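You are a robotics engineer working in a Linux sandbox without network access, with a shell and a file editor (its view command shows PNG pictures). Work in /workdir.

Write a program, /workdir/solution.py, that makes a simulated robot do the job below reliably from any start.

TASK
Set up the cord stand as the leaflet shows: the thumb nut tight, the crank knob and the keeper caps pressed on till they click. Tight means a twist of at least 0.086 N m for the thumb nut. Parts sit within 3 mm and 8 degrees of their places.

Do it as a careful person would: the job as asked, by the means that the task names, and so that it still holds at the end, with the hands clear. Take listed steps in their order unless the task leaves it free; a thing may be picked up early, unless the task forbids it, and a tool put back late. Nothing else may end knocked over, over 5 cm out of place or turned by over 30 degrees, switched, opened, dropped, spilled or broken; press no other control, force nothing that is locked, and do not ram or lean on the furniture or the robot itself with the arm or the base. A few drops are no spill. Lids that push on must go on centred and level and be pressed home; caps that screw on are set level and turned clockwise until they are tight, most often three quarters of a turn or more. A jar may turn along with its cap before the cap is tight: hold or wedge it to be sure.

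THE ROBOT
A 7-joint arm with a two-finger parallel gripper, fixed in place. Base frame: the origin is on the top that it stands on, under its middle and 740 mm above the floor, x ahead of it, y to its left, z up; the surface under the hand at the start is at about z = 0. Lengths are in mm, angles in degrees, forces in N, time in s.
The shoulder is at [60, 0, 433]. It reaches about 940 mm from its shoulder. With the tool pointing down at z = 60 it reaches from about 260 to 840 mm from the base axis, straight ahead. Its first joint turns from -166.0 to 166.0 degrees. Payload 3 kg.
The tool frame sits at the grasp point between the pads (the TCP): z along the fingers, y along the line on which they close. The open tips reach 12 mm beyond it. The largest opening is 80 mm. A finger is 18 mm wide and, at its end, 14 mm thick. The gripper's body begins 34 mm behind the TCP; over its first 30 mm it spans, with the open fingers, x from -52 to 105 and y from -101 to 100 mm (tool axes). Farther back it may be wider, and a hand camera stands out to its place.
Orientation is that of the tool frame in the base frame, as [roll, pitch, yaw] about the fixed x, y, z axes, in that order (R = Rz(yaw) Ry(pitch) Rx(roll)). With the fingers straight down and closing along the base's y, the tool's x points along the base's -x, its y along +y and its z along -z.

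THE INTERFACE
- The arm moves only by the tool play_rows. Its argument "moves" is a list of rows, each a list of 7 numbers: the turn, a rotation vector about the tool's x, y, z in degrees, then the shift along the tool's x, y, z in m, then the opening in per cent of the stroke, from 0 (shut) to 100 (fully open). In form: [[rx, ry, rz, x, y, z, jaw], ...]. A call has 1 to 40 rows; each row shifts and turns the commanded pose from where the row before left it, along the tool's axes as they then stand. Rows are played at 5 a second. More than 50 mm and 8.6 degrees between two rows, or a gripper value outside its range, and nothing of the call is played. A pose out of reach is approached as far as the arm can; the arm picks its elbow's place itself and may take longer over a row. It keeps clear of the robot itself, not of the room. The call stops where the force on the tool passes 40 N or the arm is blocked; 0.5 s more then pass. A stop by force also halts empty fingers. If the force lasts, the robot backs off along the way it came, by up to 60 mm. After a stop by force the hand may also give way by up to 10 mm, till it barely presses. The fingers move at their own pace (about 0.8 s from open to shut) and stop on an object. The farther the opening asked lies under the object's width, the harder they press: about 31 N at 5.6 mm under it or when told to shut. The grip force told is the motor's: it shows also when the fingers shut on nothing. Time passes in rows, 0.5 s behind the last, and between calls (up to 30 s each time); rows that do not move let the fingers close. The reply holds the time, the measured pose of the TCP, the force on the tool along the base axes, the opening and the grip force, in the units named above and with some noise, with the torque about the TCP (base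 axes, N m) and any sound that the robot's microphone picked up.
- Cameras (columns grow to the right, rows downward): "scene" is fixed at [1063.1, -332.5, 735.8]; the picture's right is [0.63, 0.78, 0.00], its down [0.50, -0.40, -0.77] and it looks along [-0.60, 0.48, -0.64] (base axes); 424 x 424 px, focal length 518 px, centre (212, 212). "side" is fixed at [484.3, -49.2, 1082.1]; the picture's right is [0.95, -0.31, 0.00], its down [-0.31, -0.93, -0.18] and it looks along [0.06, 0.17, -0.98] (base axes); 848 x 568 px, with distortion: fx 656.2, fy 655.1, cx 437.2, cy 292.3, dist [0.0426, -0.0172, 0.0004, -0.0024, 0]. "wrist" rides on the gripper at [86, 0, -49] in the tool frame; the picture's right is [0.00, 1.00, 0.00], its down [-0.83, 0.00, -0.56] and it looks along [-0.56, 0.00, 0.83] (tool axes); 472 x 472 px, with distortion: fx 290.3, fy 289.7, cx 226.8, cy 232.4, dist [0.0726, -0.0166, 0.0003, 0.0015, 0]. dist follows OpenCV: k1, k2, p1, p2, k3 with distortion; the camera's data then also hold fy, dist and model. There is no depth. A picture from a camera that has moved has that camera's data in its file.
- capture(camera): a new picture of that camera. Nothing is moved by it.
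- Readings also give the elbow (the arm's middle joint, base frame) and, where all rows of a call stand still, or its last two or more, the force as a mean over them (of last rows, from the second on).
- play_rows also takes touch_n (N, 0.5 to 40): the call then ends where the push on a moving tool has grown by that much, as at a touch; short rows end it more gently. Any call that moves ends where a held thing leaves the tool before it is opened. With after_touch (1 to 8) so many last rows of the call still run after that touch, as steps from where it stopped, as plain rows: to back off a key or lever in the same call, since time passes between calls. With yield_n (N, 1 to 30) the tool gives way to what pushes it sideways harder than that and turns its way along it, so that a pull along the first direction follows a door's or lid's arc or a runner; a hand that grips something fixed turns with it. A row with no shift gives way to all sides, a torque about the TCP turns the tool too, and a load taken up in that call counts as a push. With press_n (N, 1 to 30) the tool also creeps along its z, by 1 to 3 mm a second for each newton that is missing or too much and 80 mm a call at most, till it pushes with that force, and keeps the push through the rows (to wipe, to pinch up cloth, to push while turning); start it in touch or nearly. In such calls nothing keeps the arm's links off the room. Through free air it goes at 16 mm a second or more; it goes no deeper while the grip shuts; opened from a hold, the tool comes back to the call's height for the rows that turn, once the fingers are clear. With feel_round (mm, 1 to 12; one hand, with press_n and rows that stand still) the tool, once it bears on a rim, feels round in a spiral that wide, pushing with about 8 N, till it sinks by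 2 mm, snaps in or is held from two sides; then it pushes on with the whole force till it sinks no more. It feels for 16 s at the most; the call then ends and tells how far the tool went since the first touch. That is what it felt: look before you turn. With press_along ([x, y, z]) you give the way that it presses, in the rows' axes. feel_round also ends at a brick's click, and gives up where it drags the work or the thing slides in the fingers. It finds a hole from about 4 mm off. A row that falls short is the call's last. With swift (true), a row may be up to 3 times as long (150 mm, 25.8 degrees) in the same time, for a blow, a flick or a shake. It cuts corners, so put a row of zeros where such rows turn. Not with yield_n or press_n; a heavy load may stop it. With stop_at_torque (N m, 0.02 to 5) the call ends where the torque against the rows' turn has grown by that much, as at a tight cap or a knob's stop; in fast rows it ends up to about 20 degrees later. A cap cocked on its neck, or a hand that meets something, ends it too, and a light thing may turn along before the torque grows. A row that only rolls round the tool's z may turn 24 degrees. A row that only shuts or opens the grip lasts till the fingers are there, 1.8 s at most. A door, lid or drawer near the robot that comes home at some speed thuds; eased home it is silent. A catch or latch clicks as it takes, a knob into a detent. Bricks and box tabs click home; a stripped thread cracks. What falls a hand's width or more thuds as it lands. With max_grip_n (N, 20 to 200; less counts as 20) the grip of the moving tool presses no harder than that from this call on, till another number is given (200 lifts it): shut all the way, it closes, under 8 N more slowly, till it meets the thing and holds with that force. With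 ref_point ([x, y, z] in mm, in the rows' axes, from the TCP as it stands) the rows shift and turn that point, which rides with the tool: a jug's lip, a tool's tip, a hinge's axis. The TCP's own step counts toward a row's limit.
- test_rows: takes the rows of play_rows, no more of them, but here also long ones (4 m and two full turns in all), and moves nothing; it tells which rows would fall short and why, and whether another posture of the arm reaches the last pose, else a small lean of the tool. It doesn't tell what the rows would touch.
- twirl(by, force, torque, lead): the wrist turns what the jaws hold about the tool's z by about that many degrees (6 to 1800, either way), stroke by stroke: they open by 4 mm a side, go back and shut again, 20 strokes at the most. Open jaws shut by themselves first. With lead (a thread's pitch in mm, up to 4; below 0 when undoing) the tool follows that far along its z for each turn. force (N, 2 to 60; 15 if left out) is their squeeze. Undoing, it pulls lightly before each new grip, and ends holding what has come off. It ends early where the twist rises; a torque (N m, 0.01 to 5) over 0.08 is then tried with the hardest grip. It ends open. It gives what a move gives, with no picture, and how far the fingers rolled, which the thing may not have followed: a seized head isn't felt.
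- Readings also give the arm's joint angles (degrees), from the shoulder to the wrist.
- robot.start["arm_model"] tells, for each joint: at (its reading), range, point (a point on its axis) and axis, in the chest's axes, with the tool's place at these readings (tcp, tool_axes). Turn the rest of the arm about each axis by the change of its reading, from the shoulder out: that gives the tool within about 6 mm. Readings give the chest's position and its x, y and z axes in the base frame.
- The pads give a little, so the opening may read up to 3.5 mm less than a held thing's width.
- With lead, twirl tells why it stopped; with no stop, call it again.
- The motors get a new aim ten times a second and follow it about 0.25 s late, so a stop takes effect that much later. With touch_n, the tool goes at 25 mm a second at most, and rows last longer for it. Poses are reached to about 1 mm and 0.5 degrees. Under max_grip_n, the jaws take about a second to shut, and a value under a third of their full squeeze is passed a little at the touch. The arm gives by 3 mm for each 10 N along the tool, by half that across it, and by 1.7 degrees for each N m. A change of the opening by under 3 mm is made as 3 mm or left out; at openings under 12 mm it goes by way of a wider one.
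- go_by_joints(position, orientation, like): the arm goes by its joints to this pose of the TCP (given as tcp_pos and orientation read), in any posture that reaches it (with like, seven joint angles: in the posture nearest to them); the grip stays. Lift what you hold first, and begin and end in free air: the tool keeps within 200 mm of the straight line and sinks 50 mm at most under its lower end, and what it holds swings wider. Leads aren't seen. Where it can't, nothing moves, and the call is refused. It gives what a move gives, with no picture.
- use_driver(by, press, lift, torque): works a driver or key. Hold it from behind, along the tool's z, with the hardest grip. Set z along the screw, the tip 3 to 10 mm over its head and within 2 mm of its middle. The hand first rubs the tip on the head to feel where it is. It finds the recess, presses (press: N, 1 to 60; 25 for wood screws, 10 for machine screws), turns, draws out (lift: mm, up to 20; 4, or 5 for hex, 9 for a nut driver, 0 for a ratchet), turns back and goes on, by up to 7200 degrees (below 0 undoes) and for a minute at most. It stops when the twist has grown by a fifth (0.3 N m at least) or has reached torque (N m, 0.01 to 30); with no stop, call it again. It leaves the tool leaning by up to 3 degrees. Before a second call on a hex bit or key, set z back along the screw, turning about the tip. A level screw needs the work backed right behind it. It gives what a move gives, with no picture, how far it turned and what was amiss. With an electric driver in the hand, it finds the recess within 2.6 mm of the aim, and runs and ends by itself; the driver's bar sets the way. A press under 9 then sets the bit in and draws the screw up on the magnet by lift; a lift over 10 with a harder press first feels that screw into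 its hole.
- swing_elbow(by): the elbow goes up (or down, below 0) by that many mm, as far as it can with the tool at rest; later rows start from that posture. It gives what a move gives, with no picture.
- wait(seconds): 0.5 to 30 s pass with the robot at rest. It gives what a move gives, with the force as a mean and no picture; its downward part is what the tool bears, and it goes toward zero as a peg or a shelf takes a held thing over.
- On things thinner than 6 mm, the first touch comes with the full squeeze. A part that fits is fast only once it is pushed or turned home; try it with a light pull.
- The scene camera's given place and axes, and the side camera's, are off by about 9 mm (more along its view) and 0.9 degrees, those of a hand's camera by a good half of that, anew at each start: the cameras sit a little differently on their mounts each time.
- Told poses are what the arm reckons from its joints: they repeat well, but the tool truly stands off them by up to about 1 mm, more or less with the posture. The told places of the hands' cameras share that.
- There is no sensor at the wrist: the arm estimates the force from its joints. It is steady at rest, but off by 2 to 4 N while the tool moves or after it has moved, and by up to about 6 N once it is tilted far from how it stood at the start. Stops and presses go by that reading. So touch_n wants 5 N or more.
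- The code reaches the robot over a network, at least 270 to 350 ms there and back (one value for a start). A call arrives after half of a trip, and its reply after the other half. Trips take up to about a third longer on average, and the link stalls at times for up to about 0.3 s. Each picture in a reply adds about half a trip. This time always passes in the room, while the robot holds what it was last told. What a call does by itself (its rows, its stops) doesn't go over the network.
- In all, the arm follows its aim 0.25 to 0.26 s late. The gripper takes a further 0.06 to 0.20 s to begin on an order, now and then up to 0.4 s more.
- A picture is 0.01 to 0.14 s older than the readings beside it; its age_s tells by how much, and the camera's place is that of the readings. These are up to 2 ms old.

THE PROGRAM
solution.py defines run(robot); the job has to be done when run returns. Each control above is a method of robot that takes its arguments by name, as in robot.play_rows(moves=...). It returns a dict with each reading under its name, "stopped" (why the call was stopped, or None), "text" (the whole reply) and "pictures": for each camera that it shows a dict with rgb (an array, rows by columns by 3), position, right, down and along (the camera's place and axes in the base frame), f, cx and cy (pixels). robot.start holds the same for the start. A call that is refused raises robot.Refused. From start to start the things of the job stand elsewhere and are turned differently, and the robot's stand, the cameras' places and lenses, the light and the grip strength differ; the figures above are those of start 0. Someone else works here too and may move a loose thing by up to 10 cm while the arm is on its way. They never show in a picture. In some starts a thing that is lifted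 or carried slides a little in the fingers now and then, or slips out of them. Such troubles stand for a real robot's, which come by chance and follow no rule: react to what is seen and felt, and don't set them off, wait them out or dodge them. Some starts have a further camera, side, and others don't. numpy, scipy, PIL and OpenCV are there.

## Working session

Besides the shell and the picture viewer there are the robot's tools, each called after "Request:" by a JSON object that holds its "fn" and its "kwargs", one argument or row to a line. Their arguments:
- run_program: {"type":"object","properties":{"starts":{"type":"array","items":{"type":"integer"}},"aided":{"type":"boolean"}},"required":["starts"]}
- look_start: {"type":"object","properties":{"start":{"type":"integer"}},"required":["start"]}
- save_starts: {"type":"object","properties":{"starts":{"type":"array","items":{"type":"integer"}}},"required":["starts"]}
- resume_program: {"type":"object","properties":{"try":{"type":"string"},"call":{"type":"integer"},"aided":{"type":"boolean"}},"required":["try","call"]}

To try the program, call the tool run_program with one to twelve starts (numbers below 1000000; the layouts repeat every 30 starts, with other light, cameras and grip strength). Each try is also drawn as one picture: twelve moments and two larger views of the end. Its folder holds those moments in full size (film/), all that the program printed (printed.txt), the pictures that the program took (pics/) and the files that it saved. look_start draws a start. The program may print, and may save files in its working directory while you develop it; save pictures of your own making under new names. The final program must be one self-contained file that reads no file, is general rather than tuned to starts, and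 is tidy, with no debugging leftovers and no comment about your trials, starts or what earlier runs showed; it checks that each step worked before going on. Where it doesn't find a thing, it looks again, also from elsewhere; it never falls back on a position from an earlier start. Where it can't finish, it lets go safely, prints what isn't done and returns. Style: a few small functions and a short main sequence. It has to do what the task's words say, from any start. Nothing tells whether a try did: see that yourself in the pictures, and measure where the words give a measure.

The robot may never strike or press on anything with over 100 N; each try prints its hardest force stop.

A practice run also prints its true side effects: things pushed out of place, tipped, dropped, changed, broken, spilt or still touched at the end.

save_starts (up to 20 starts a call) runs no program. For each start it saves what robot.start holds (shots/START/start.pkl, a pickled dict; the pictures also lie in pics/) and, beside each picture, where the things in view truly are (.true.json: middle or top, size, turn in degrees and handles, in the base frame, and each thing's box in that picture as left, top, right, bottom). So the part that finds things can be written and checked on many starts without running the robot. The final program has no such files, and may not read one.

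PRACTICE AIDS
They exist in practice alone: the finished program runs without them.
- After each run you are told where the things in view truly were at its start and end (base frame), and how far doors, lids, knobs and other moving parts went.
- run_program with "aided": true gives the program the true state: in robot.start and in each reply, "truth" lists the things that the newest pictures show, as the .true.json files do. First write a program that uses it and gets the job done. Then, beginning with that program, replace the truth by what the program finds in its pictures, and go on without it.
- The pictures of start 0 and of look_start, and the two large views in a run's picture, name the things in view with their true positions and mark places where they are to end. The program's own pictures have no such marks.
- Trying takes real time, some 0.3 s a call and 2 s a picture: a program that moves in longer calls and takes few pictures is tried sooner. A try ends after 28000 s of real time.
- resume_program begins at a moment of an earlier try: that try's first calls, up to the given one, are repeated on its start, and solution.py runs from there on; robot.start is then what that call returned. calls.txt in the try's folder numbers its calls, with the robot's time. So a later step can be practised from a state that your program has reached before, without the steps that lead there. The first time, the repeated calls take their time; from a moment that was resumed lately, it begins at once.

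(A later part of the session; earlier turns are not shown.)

```bash
cd /workdir; cat > dev/ev.sh <<'E'
#!/bin/bash
# events of a log
grep -E "^! (DROP|mount)|^> (take|set_down|survey)|  hyp|  stem|left the tool|refused|feel_round|TOUCH.*" $1/log.txt | sed -E 's/ J \[[^]]*\]//; s/ t[0-9]+ az-?[0-9]+ truth/ truth/; s/guide eye|tension disc|keeper cap|cord spool|thumb nut|pinch roller|crank knob|measuring wheel//; s/ +/ /g; s/.press_along.: \[[^]]*\]//' | cut -c1-${2:-150}
E
chmod +x dev/ev.sh; dev/ev.sh runs/027_start2 | head -16; echo; dev/ev.sh runs/027_start7 | head -9; echo;  dev/ev.sh runs/027_start9 | head -24; echo;  dev/ev.sh runs/027_start4 | uniq -c | head -16
```

```text
> survey [call 26]
 hyp c-5.8 m6.8 t90 | c-0.2 m13.1 t0 @[-260. -14.6 47.1] truth d=[ -0.1 -0.6 -14.1] tilt 0 yaw 90
 stem [-0.0, -0.0, -1.0] az-180 truth d=[ -0.1 -0.6 -14. ] tilt 0 yaw 90
> take G(c0 P([-260. -14.6 53. ] y-180 l0) w8/26 lay0 h44 True) d734 rel14 [call 107]
! DROP P([-259.4 -14.6 142.8] y-180 l-0) [0, 0]
! mount TROUBLE the part has slipped
 hyp c-4.8 m7.2 t90 | c-0.3 m13.1 t0 @[-259.5 -14.3 47. ] truth d=[ -0.7 -0.8 -14. ] tilt 0 yaw 90
 stem [-0.0, -0.0, -1.0] az-180 truth d=[ -0.7 -0.8 -14. ] tilt 0 yaw 90
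> take G(c0 P([-259.5 -14.3 53. ] y-6 l0) w8/26 lay0 h44 True) d733 rel188 [call 138]
! DROP P([-246.3 -17.1 208.6] y-6 l0) [0, 0]
! mount TROUBLE the part has slipped
 hyp 
 hyp c4.0 m21.7 t90 | c7.8 m26.5 t0 | c8.1 m25.8 t90 @[-202.2 -19.3 31.4] truth d=[11.3 4.2 1.6] tilt 0 yaw 90
> survey 90 [call 184]
 hyp 
 hyp c7.6 m25.9 t90 | c8.8 m27.4 t0 | c15.2 m24.8 t30 @[-197.6 -14.3 38.4] truth d=[ 6.7 -0.8 -5.4] tilt 0 yaw 90

> survey [call 26]
 hyp c-6.1 m8.4 t90 | c2.6 m14.5 t0 | c7.9 m14.3 t33 @[-260. -14.3 46.7] truth d=[ 0.4 -1.7 -13.7] tilt 0 yaw 90
 stem [-0.0, -0.0, -1.0] az-180 truth d=[ 0.4 -1.7 -14. ] tilt 0 yaw 90
> take G(c0 P([-260. -14.3 53. ] y178 l0) w8/26 lay0 h44 True) d701 rel17 [call 107]
! DROP P([-259.9 -14.2 207.5] y178 l-0) [0, 0]
! mount TROUBLE the part has slipped
 hyp c-6.4 m6.7 t0 | c-1.5 m11.6 t90 | c0.1 m5.7 t26 @[-261. -33.8 21.7] truth d=[-0.7 14.3 1.3] tilt 90 yaw -47
 stem [-0.37, 0.93, 0.0] az112 truth d=[-0.7 14.3 1.3] tilt 90 yaw -47
> take G(c65 P([-260.2 -35.7 28.6] y-68 l50) w18/36 lay-35 h41 False) d695 rel129 [call 143]

> survey [call 25]
 hyp c-6.3 m7.5 t90 | c0.4 m13.7 t0 | c4.6 m12.5 t50 @[-259.9 -15.2 46.6] truth d=[ -0.6 1.3 -13.6] tilt 0 yaw 90
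 stem [-0.0, -0.0, -1.0] az-180 truth d=[ -0.6 1.3 -14. ] tilt 0 yaw 90
> take G(c0 P([-259.9 -15.2 53. ] y-178 l0) w8/26 lay0 h44 True) d514 rel28 [call 111]
! DROP P([-39.4 30.1 91.9] y90 l-0) [0, 0]
 #125 play_rows 5 {'touch_n': 8} t=179 [423.4, -20.8, 76.3] F [0.1, 0.0, 1.5] gap 7.4 32.3 ['stopped in row 3: TOUCH']
! mount TROUBLE the part does not go on
> set_down [call 129]
 #137 play_rows 17 {'touch_n': 6} t=202 [458.9, 396.9, 57.1] F [-1.0, -0.9, 1.7] gap 7.1 33.1 ['stopped in row 10: TOUCH']
 hyp c-7.5 m5.4 t90 | c0.6 m14.1 t0 | c4.9 m12.3 t50 @[-360. -242.9 37.5] truth d=[ -0.8 1.3 -13.5] tilt 0 yaw -180
 stem [-0.0, -0.0, -1.0] az-180 truth d=[ -0.8 1.3 -14. ] tilt 0 yaw -180
> take G(c0 P([-360. -242.9 44. ] y-87 l0) w8/26 lay0 h44 True) d562 rel93 [call 160]
! DROP P([-200.3 -107.2 208. ] y120 l-0) [0, 0]
! mount TROUBLE the part has slipped
 hyp c-7.1 m3.6 t11 | c-6.6 m4.4 t40 | c-6.6 m4.4 t29 @[-192.4 -161.2 3.3] truth d=[-5.8 14.3 0.7] tilt 90 yaw -65
 stem [0.01, 0.98, 0.19] az89 truth d=[-5.8 14.3 0.7] tilt 90 yaw -65
> take G(c175 P([-192.1 -164.3 20. ] y-75 l35) w18/36 lay24 h26 False) d402 rel116 [call 197]
! mount TROUBLE the fingers did not find the part
 hyp c-6.7 m8.1 t0 | c-1.5 m13.2 t90 | c0.0 m13.2 t90 @[-196. -155.7 2.3] truth d=[-7.1 13.8 1.7] tilt 90 yaw -65
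 stem [-0.06, 1.0, 0.0] az94 truth d=[-7.1 13.8 1.7] tilt 90 yaw -65
! mount TROUBLE the hand has no room or does not reach there
 hyp c-6.5 m7.8 t0 | c-0.5 m13.0 t90 | c-0.1 m13.1 t90 @[-195.9 -155.7 2.5] truth d=[-7.2 13.9 1.5] tilt 90 yaw -65
 stem [-0.03, 1.0, 0.0] az92 truth d=[-7.2 13.9 1.5] tilt 90 yaw -65
! mount TROUBLE the hand has no room or does not reach there

      1 > survey [call 25]
      1  hyp c-5.7 m7.2 t90 | c0.0 m13.3 t0 | c4.7 m11.9 t63 @[-260.2 -14.3 46.6] truth d=[ -0.3 0.3 -13.6] tilt 0 yaw 90
      1  stem [-0.0, -0.0, -1.0] az-180 truth d=[ -0.3 0.3 -14. ] tilt 0 yaw 90
      1 > take G(c0 P([-260.2 -14.3 53. ] y175 l0) w8/26 lay0 h44 True) d734 rel9 [call 106]
      1 ! DROP P([-259.9 -14.2 142.5] y175 l-0) [0, 0]
      1 ! mount TROUBLE the part has slipped
      1  hyp c-6.7 m7.9 t90 | c1.7 m13.5 t0 | c2.3 m16.4 t90 @[-223.4 -13. 16.7] truth d=[-14.4 -2.4 4.3] tilt 100 yaw 105
      1  stem [0.95, 0.26, -0.18] az15 truth d=[-14.4 -2.4 4.3] tilt 100 yaw 105
      1 > take G(c124 P([-228. -14.3 32.5] y-165 l20) w8/26 lay30 h24 False) d703 rel30 [call 137]
      1 > set_down [call 143]
      1  hyp c-6.3 m6.7 t90 | c1.9 m13.7 t0 | c5.2 m10.2 t43 @[-120.1 -214.3 7.9] truth d=[ -0. -12.8 -0.9] tilt 82 yaw -176
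      1  stem [-0.03, 0.97, -0.25] az92 truth d=[ -0. -12.8 -0.9] tilt 82 yaw -176
      1 > take G(c114 P([-120.3 -206.8 19.6] y92 l50) w8/26 lay35 h22 False) d572 rel-90 [call 174]
      1 > set_down [call 180]
      1  #187 play_rows 17 {'touch_n': 6} t=295 [277.4, 293.6, 29.7] F [1.6, -0.2, 3.3] gap 7.7 29.7 ['stopped in row 12: TOUCH']
      1  hyp c-5.9 m5.9 t90 | c-0.6 m13.7 t0 | c6.2 m10.3 t42 @[ 90.2 -243.5 8. ] truth d=[-1.8 15.3 -1. ] tilt 82 yaw 7
```

```bash
cd /workdir/dev; wc -l base.py arm.py vis.py scene.py act.py; cat inject.json; cat base.py arm.py
```

```text
  247 base.py
  191 arm.py
  257 vis.py
  169 scene.py
  284 act.py
 1148 total
{"max":5,"per":2,"seed":1,"tip":0.5,"p":{"*":0.07,"eye":0.2}}
"""Sets up the cord stand in the order of its leaflet.

Lengths are in mm and angles in degrees. Once the stand is found, all places are in its frame:
the origin is on the table under its middle, x runs along the board, y toward the leaflet.
"""
import heapq
from collections import namedtuple
from functools import cache
from itertools import product

import cv2
import numpy as np
from scipy.optimize import least_squares
from scipy.spatial.transform import Rotation

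UP = np.array([0.0, 0.0, 1.0])
BOARD = (305, 120, 9)   # half length, half width, top
PLATE = (132, 75, 21)

# What stands on the plate and the board, as upright cylinders.
Post = namedtuple('Post', 'x y radius top')
STUD, AXLE, ROLLER_PIN = Post(2, 0, 3, 93), Post(80, 20, 4, 84), Post(80, -34, 3, 67)
SPINDLES = [Post(-98, 38, 4, 91), Post(-98, -38, 4, 91)]
SOCKETS = [Post(-40, 30, 14, 37), Post(-40, -30, 14, 37)]
PEDESTALS = [post._replace(radius=11, top=49) for post in (STUD, AXLE, ROLLER_PIN)]
EYE_HOLDERS = [Post(-260, -15, 14, 21), Post(-190, -15, 14, 21)]
DISC_RAILS = [Post(178, -20, 17, 16), Post(233, -20, 17, 16)]


class Trouble(Exception):
    """A step did not go as planned."""


# ---------------------------------------------------------------- geometry

def unit(v):
    return np.asarray(v, float) / (np.linalg.norm(v) + 1e-12)


def heading(yaw):
    return np.array([np.cos(np.radians(yaw)), np.sin(np.radians(yaw)), 0.0])


def azimuth(v):
    return np.degrees(np.arctan2(v[1], v[0]))


def wrap(angle, low=-180):
    return (angle - low) % 360 + low


def spin(yaw):
    return np.array([heading(yaw), heading(yaw + 90), UP]).T


def rotation(vector):
    return cv2.Rodrigues(np.asarray(vector, float))[0]


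def tilted(yaw, tilt):
    """The upright direction, tipped toward the heading yaw."""
    return heading(yaw) * np.sin(np.radians(tilt)) + UP * np.cos(np.radians(tilt))


class Pose(namedtuple('Pose', 'p yaw lean', defaults=[0])):
    """The fingers close across the heading yaw; the hand tips toward it by lean, camera behind."""

    @property
    def R(self):
        y, z = heading(self.yaw + 90), -tilted(self.yaw, self.lean)
        return np.array([np.cross(y, z), y, z]).T

    def raised(self, distance):
        return self._replace(p=self.p + distance * UP)

    def backed(self, distance):
        return self._replace(p=self.p + distance * tilted(self.yaw, self.lean))


# ---------------------------------------------------------------- pictures

class View:
    """A picture with its camera. calib: the stand's x, y, z, yaw and six errors of the camera mount."""

    def __init__(self, picture, calib):
        self.picture = picture
        self.log = np.log(cv2.GaussianBlur(picture['rgb'].astype(np.float32), (0, 0), 0.7) + 4)
        self.focal = np.array([picture['f'], picture.get('fy', picture['f'])])
        self.middle = np.array([picture['cx'], picture['cy']])
        self.dist = np.array(picture.get('dist', np.zeros(5)), float)
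        self.place(calib)

    def place(self, calib):
        told = np.array([self.picture[k] for k in ('right', 'down', 'along')], float).T
        turn = spin(-calib[3])
        self.R = turn @ told @ rotation(np.radians(calib[7:]))
        self.p = turn @ (self.picture['position'] + told @ calib[4:7] - calib[:3])
        return self

    def project(self, points):
        d = (points - self.p) @ self.R
        depth = np.maximum(d[..., 2], 1)
        x, y = d[..., 0] / depth, d[..., 1] / depth
        k1, k2, p1, p2, _ = self.dist
        r2 = np.minimum(x * x + y * y, 2.5)
        gain = 1 + k1 * r2 + k2 * r2 * r2
        bent = [x * gain + 2 * p1 * x * y + p2 * (r2 + 2 * x * x), y * gain + p1 * (r2 + 2 * y * y) + 2 * p2 * x * y]
        return np.stack(bent, -1) * self.focal + self.middle

    def hit(self, pixels, z):
        """Where the rays through the pixels meet the height z."""
        flat = (np.asarray(pixels, float) - self.middle) / self.focal
        xy = cv2.undistortPoints(flat.reshape(-1, 1, 2), np.eye(3), self.dist).reshape(-1, 2)
        rays = np.c_[xy, np.ones(len(xy))] @ self.R.T
        return (self.p + rays * (z - self.p[2]) / np.minimum(rays[:, 2:], -0.01)).reshape(*flat.shape[:-1], 3)

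    def shows(self, pixels, margin=4):
        """Whether the pixels lie in the picture and clear of the open fingers."""
        u, v = pixels[..., 0], pixels[..., 1]
        rows, cols = self.log.shape[:2]
        inside = (u > margin) & (u < cols - margin) & (v > margin) & (v < rows - margin)
        fingers = (v > 300 - margin) & (abs(u - 229) > 108 - margin) & ('dist' in self.picture)
        return inside & ~fingers

    def at(self, points, image=None):
        return sample(self.log if image is None else image, self.project(points))


def sample(image, pixels):
    q = np.atleast_2d(pixels[..., 0]).astype(np.float32), np.atleast_2d(pixels[..., 1]).astype(np.float32)
    values = cv2.remap(image, *q, cv2.INTER_LINEAR, borderMode=cv2.BORDER_REPLICATE)
    return values.reshape(pixels.shape[:-1] + image.shape[2:])


def grid(xs, ys, z):
    x, y = np.meshgrid(xs, ys)
    return np.dstack([x, y, np.full(x.shape, float(z))])


def line(a, b, n):
    """Edge samples, each a point and the edge's direction."""
    a, b = np.array(a, float), np.array(b, float)
    return np.c_[a + (b - a) * (np.arange(n)[:, None] + 0.5) / n, np.tile(unit(b - a), (n, 1))]


def rectangle(x, y, hx, hy, z, n):
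    corners = [(x - hx, y - hy, z), (x + hx, y - hy, z), (x + hx, y + hy, z), (x - hx, y + hy, z)]
    return [line(corners[i - 1], corners[i], n) for i in range(4)]


def circle(centre, axis, radius, n):
    a = unit(np.cross(axis, [0.31, 0.83, 0.46]))
    b, angles = np.cross(axis, a), np.arange(n)[:, None] * 2 * np.pi / n
    return np.hstack([centre + radius * (a * np.cos(angles) + b * np.sin(angles)), b * np.cos(angles) - a * np.sin(angles)])


def flanks(foot, top, radius, eye, n):
    """The two straight outlines of a cylinder, seen from eye."""
    axis = unit(np.subtract(top, foot))
    toward = eye - foot - axis * np.dot(eye - foot, axis)
    c = min(radius / np.linalg.norm(toward), 1)
    offsets = [radius * (unit(toward) * c + side * np.cross(axis, unit(toward)) * np.sqrt(1 - c * c)) for side in (1, -1)]
    return [line(foot + o, top + o, n) for o in offsets]


def snap(view, edges, reach, strength):
    """The strongest edge in the picture near each sample: its pixel, its normal, whether there is one."""
    at = view.project(edges[:, :3])
    along = view.project(edges[:, :3] + 0.1 * edges[:, 3:]) - at
    along /= np.linalg.norm(along, axis=1)[:, None] + 1e-9
    normal = np.c_[-along[:, 1], along[:, 0]]
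    steps = np.arange(-reach - 1, reach + 1.01, 0.5)
    across = at[:, None] + normal[:, None] * steps[:, None]
    profile = sum(sample(view.log, across + k * along[:, None]) for k in (-1.5, 0, 1.5)) / 3
    slope = strength(profile)
    best = np.argmax(slope[:, 1:-1], 1) + 1
    a, b, c = (slope[np.arange(len(best)), best + k] for k in (-1, 0, 1))
    shift = steps[best + 1] + 0.25 * (a - c) / np.minimum(a - 2 * b + c, -1e-6)
    return at + normal * shift[:, None], normal, (b >= a) & (b >= c) & (b > 0.05) & view.shows(at)


def any_edge(profile):
    """The strength of an edge, with changes of hue counting more than those of light."""
    colour = np.exp(profile)
    change = (colour[:, 2:] - colour[:, :-2]) / colour.mean(1, keepdims=True)
    grey = change.mean(2, keepdims=True)
    return np.linalg.norm(np.concatenate([grey, 2.5 * (change - grey)], 2), axis=2)


def wood_edge(profile):
    return abs((profile[:, 2:] - profile[:, :-2]) @ [1, -1, 0])


# ---------------------------------------------------------------- the stand

def find_board(view):
    """The board's rough place in the base frame, as (match, x, y, yaw); the yaw may be half a turn off."""
    xs, ys = np.arange(-600, 1000, 6), np.arange(-1000, 1000, 6)
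    pixels = view.project(grid(xs, ys, BOARD[2]))
    colour, seen = sample(view.log, pixels), view.shows(pixels)
    warmth = np.clip(colour[..., 0] - colour[..., 1], -0.3, 0.3) * seen
    best = (0, 0, 0, 0)
    for yaw in range(0, 180, 3):
        x, y, _ = np.moveaxis(abs(grid(*[np.arange(-390, 391, 6)] * 2, 0) @ spin(yaw)), -1, 0)
        wood = (x < BOARD[0]) & (y < BOARD[1]) & ~((x < PLATE[0]) & (y < PLATE[1]))
        green = (x < BOARD[0] + 35) & (y < BOARD[1] + 35) & ~wood
        match = cv2.filter2D(warmth, -1, np.float32(wood / wood.sum() - green / green.sum()), borderType=0)
        row, col = np.unravel_index(np.argmax(match), match.shape)
        best = max(best, (match[row, col], xs[col], ys[row], yaw))
    return best


def stand_edges(eye, fine):
    """The edges of the bare stand that show as outlines from eye."""
    edges = rectangle(0, 0, PLATE[0] - 0.2, PLATE[1] - 0.2, PLATE[2], 30) + rectangle(0, 0, *BOARD[:2], BOARD[2] - 1, 30)
    edges = [e for e in edges if np.cross(e[0, 3:], eye - e[0, :3])[2] > 10]
    if fine:
        for x, y, radius, top in [STUD, AXLE, ROLLER_PIN] + SPINDLES:
            tip = np.array([x, y, top], float)
            edges += flanks(tip - 14 * UP, tip - 2 * UP, radius, eye, 8) + [circle(tip, UP, radius - 1, 10)]
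        for x, y, _, _ in SOCKETS:
            edges += rectangle(x, y, 9.85, 9.85, 37, 5) + rectangle(x, y, 4.35, 4.35, 37, 3)
    return np.vstack(edges)


def fit_stand(views, calib, reaches):
    """Refines the calibration on the stand's edges; also gives the share of them that were found."""
    spread = np.array([50, 50, 0.02, 5, 6, 6, 6, 0.6, 0.6, 0.6])
    for reach in reaches:
        edges = [stand_edges(v.place(calib).p, reach < 6) for v in views]
        found = [snap(v, e, reach, any_edge if reach < 6 else wood_edge) for v, e in zip(views, edges)]

        def misses(c):
            return np.concatenate([((v.place(c).project(e[:, :3]) - at) * normal).sum(1)[ok]
                                   for v, e, (at, normal, ok) in zip(views, edges, found)]
                                  + [(c - np.r_[calib[:2], 0, calib[3], np.zeros(6)]) / spread])
        fit = least_squares(misses, calib, loss='cauchy', f_scale=reach / 4, max_nfev=8)
        calib = fit.x
    shown = sum(v.shows(v.place(calib).project(e[:, :3])).sum() for v, e in zip(views, edges))
    return calib, (abs(fit.fun) < 1).sum() / max(shown, 100)


def lettering(views):
    """How much more white lettering lies on the plate's front strip than on its back strip."""
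    strip = grid(np.arange(-30, 50), np.arange(-66, -53), PLATE[2])
    return sum(np.sign(side[0]) * v.at(strip * side)[..., 0].std()
               for v in views for side in ([1, 1, 1], [-1, -1, 1]))
from base import *

# ---------------------------------------------------------------- the arm

CAMERA, SIGHT = np.array([86, 0, -49]), np.array([-0.56, 0, 0.83])   # in the tool frame
TRAVEL_HEIGHT = 170
LEANS = range(-35, 51, 5)   # the hand's body stays off the table at these
JOINT_RESERVE = np.array([[4, 4, 4, 39, 55, 4, 6], [-4, -4, -4, -2, -55, -4, -6]])


def block(*spans, step=6.5):
    """Points on a box, given by its spans along x, y and z, without those of its inside and its back."""
    points = np.stack(np.meshgrid(*[np.linspace(a, b, int(abs(b - a) / step) + 2) for a, b in spans]), -1)
    shell = np.ones(points.shape[:3], bool)
    shell[1:-1, 1:-1, 1:] = False
    return points[shell]


@cache
def hand_points(opening):
    """Points on the outside of the fingers, the gripper's body, the camera with its mount, and the wrist."""
    pad = opening / 2
    finger = np.vstack([block((-9, 9), (pad, pad + 14), (12, -6)), block((-11, 11), (pad, pad + 24), (-14, -26))])
    return np.vstack([finger, finger * [1, -1, 1],
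                      block((-15, 15), (-97, 97), (-34, -35)), block((-20, 20), (-101, 101), (-38, -54)),
                      block((-26, 26), (-102, 102), (-62, -68)), block((-32, 32), (-102, 102), (-75, -95), step=20),
                      block((-52, -20), (-28, 28), (-45, -70)), block((74, 106), (-20, 20), (-53, -70)),
                      block((-53, 106), (-45, 45), (-72, -95), step=12), block((-60, 60), (-60, 60), (-130, -250), step=45)])


def viewpoint(target, yaw, lean, height):
    """The pose with the fingers at this height from which the wrist camera looks straight at the target."""
    R = Pose(target, yaw, lean).R
    eye, sight = R @ CAMERA, R @ SIGHT
    return Pose(target - eye + sight * (height + eye[2] - target[2]) / sight[2], yaw, lean)


class Arm:
    """Moves the hand in the stand's frame and keeps track of the commanded pose."""

    def __init__(self, robot):
        self.robot, self.reply = robot, robot.start
        self.opening, self.travel_height = 80, TRAVEL_HEIGHT
        self.sounds, self.shut_at = '', None
        self.set_calib(np.zeros(10))

    def set_calib(self, calib):
        self.calib, self.turn = np.array(calib, float), spin(calib[3])
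        self.pivot = ([60, 0, 0] - self.calib[:3]) @ self.turn
        self.pose = self.measured()

    def measured(self):
        R = self.turn.T @ Rotation.from_euler('xyz', self.reply['orientation'], degrees=True).as_matrix()
        yaw = azimuth(R[:, 1]) - 90
        lean = np.degrees(np.arctan2(-R[:, 2] @ heading(yaw), -R[2, 2]))
        return Pose((self.reply['tcp_pos'] - self.calib[:3]) @ self.turn, yaw, lean)

    def joints(self, pose):
        """Joint angles for the pose, with the elbow high and a reserve at each end, and by how far they miss it."""
        model = self.robot.start['arm_model']
        chain = list(zip(np.array(model['point']), np.radians(model['axis']), model['at']))
        now = model['tcp'] + 200 * np.vstack([np.zeros(3), model['tool_axes']])
        goal = (pose.p + 200 * np.vstack([np.zeros(3), pose.R.T])) @ self.turn.T + self.calib[:3] - self.reply['chest position']

        def misses(angles):
            points = now
            for (point, axis, at), angle in zip(chain[::-1], angles[::-1]):
                points = (points - point) @ rotation(axis * (angle - at)).T + point
            return np.r_[(points - goal).ravel(), angles[2] / 100]
        bearing = self.bearing(pose.p)
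        low, high = np.array(model['range']).T + JOINT_RESERVE
        guess = [wrap(bearing + self.calib[3]), 20, 5, 130, 0, 40, wrap(bearing - pose.yaw, -225)]
        fit = least_squares(misses, np.clip(guess, low + 1, high - 1), bounds=(low, high), max_nfev=30, ftol=1e-3)
        return fit.x, np.linalg.norm(fit.fun[:-1]) / 2

    def bearing(self, point):
        return azimuth(point - self.pivot)

    def distance(self, points):
        return np.linalg.norm((points - self.pivot)[..., :2], axis=-1)

    def in_reach(self, point):
        """The nearest point over which the upright hand moves with ease."""
        return self.pivot + np.clip(self.distance(point), 340, 720) * heading(self.bearing(point)) + point[2] * UP

    def way_up(self, pose):
        """The poses from this one to an upright one at the travel height, in easy reach and off the leaflet."""
        x, y, z = pose.p
        top = self.in_reach(np.array([x, y if z > 280 else min(y, 110), max(z, self.travel_height)]))
        return [pose.raised(min(top[2] - z, max(0.6 * self.distance(pose.p) - 90, 10), 90)), Pose(top, pose.yaw)]

    def strain(self, pose):
        """What it costs the arm to get to the pose: a hand near its own base, a swung elbow, a wound or bent wrist."""
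        near = self.distance(pose.p + hand_points(40) @ pose.R.T).min()
        if near < 85 or abs(wrap(self.bearing(pose.p) - pose.yaw + 45)) > 155:
            return np.inf
        q, miss = self.joints(pose)
        excess = np.maximum([150 - near, abs(q[2]) - 15, abs(q[6] + 45) - 110, -q[5]], 0)
        return 4 * miss + excess @ [0.5, 0.5, 0.125, 0.5] if miss < 25 else np.inf

    def rows(self, poses, step):
        rows, last = [], self.pose
        for pose in poses:
            turn = Rotation.from_matrix(last.R.T @ pose.R).as_rotvec()
            n = int(np.ceil(max(np.linalg.norm(pose.p - last.p) / step, np.degrees(np.linalg.norm(turn)) / 8)))
            for i in range(n):
                shift = (pose.p - last.p) @ last.R @ rotation(turn * i / n) / n
                rows.append([*np.degrees(turn / n).tolist(), *(shift / 1000).tolist(), self.opening / 0.8])
            last = pose
        return rows

    def row(self, *turn):
        return [*turn, 0, 0, 0, 0, 0, 0][:6] + [self.opening / 0.8]

    def call(self, control, **arguments):
        """Runs a control, notes what was heard and where the fingers last closed in; tells whether it ran through."""
        gap, self.reply = self.gap, control(**arguments)
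        self.sounds += str(self.reply.get('heard', ''))
        if self.opening == 0 and self.gap < gap - 3:
            self.shut_at = self.measured().p
        return not self.reply['stopped'] and 'out of reach' not in self.reply['text']

    def play(self, rows, **options):
        return self.call(self.robot.play_rows, moves=rows, **options)

    def move(self, *poses, step=30, **options):
        """Moves straight through the poses; tells whether it got to the last one."""
        rows = self.rows(poses, step)
        played = all(self.play(rows[first:first + 40], **options) for first in range(0, len(rows), 40))
        arrived = np.linalg.norm(self.measured().p - poses[-1].p) < 2.5
        self.pose = poses[-1] if played and arrived else self.measured()
        return arrived

    def rise(self):
        """Goes up to the travel height; where the arm's own body is in the way, it goes outward first."""
        via, top = self.way_up(self.pose)
        for outward in 0, 10, 20, 30, 30:
            if self.move(via, top) or self.pose.p[2] > self.travel_height - 15:
                return
            via = self.pose._replace(p=self.pose.p + outward * heading(self.bearing(self.pose.p)))
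        raise Trouble('the arm does not get up')

    def swing(self, pose):
        """Goes to the pose by the joints. If the wrist is at the end of its range, tipping the hand frees it."""
        turns = Rotation.from_matrix(self.turn @ pose.R).as_euler('xyz', degrees=True)
        for tip in (6, 0), (-6, 6), (-6, -6), (6, -6), (0, 6):
            try:
                done = self.call(self.robot.go_by_joints, position=(self.turn @ pose.p + self.calib[:3]).tolist(),
                                 orientation=turns.tolist(), like=self.joints(pose)[0].tolist())
                self.pose = pose if done else self.measured()
                return done
            except self.robot.Refused:
                self.play([self.row(*tip)] * 2)
        self.pose = self.measured()
        return False

    def cross(self, top):
        """Goes to an upright pose at the travel height, in legs that are too short to swing wide."""
        for point in np.linspace(self.pose.p, top.p, int(np.linalg.norm(top.p - self.pose.p) / 260) + 2)[1:]:
            pose = Pose(self.in_reach(point), top.yaw + self.bearing(point) - self.bearing(top.p))
            if not (self.swing(pose) or 'left the tool' in self.reply['text'] and self.swing(pose)):
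                raise Trouble('the arm found no way')

    def travel(self, goal, last, opening):
        """Goes up, across and down to the goal, unless the way there, on to the last pose or back would fall short."""
        self.rise()
        hover, top = self.way_up(goal)
        self.cross(top)
        if self.opening > 0:
            self.grip(opening)
        round_trip = self.rows([hover, goal, last, *self.way_up(last)], 50)
        return 'would fall short' not in self.robot.test_rows(moves=round_trip[:40]) and self.move(hover, goal)

    def grip(self, opening):
        if opening != self.opening:
            self.opening = min(opening, 80)
            self.play([self.row()])

    @property
    def gap(self):
        return self.reply['finger_gap']

    def holds(self, width):
        return self.opening == 0 and abs(self.gap + 1 - width) < 2.5

    def press(self, force, **options):
        self.play([self.row()] * 10, press_n=force, press_along=(-UP @ self.pose.R).tolist(), **options)
        self.pose = self.measured()

    def look(self):
        return View(self.robot.capture(camera='wrist')['pictures']['wrist'], self.calib)
```

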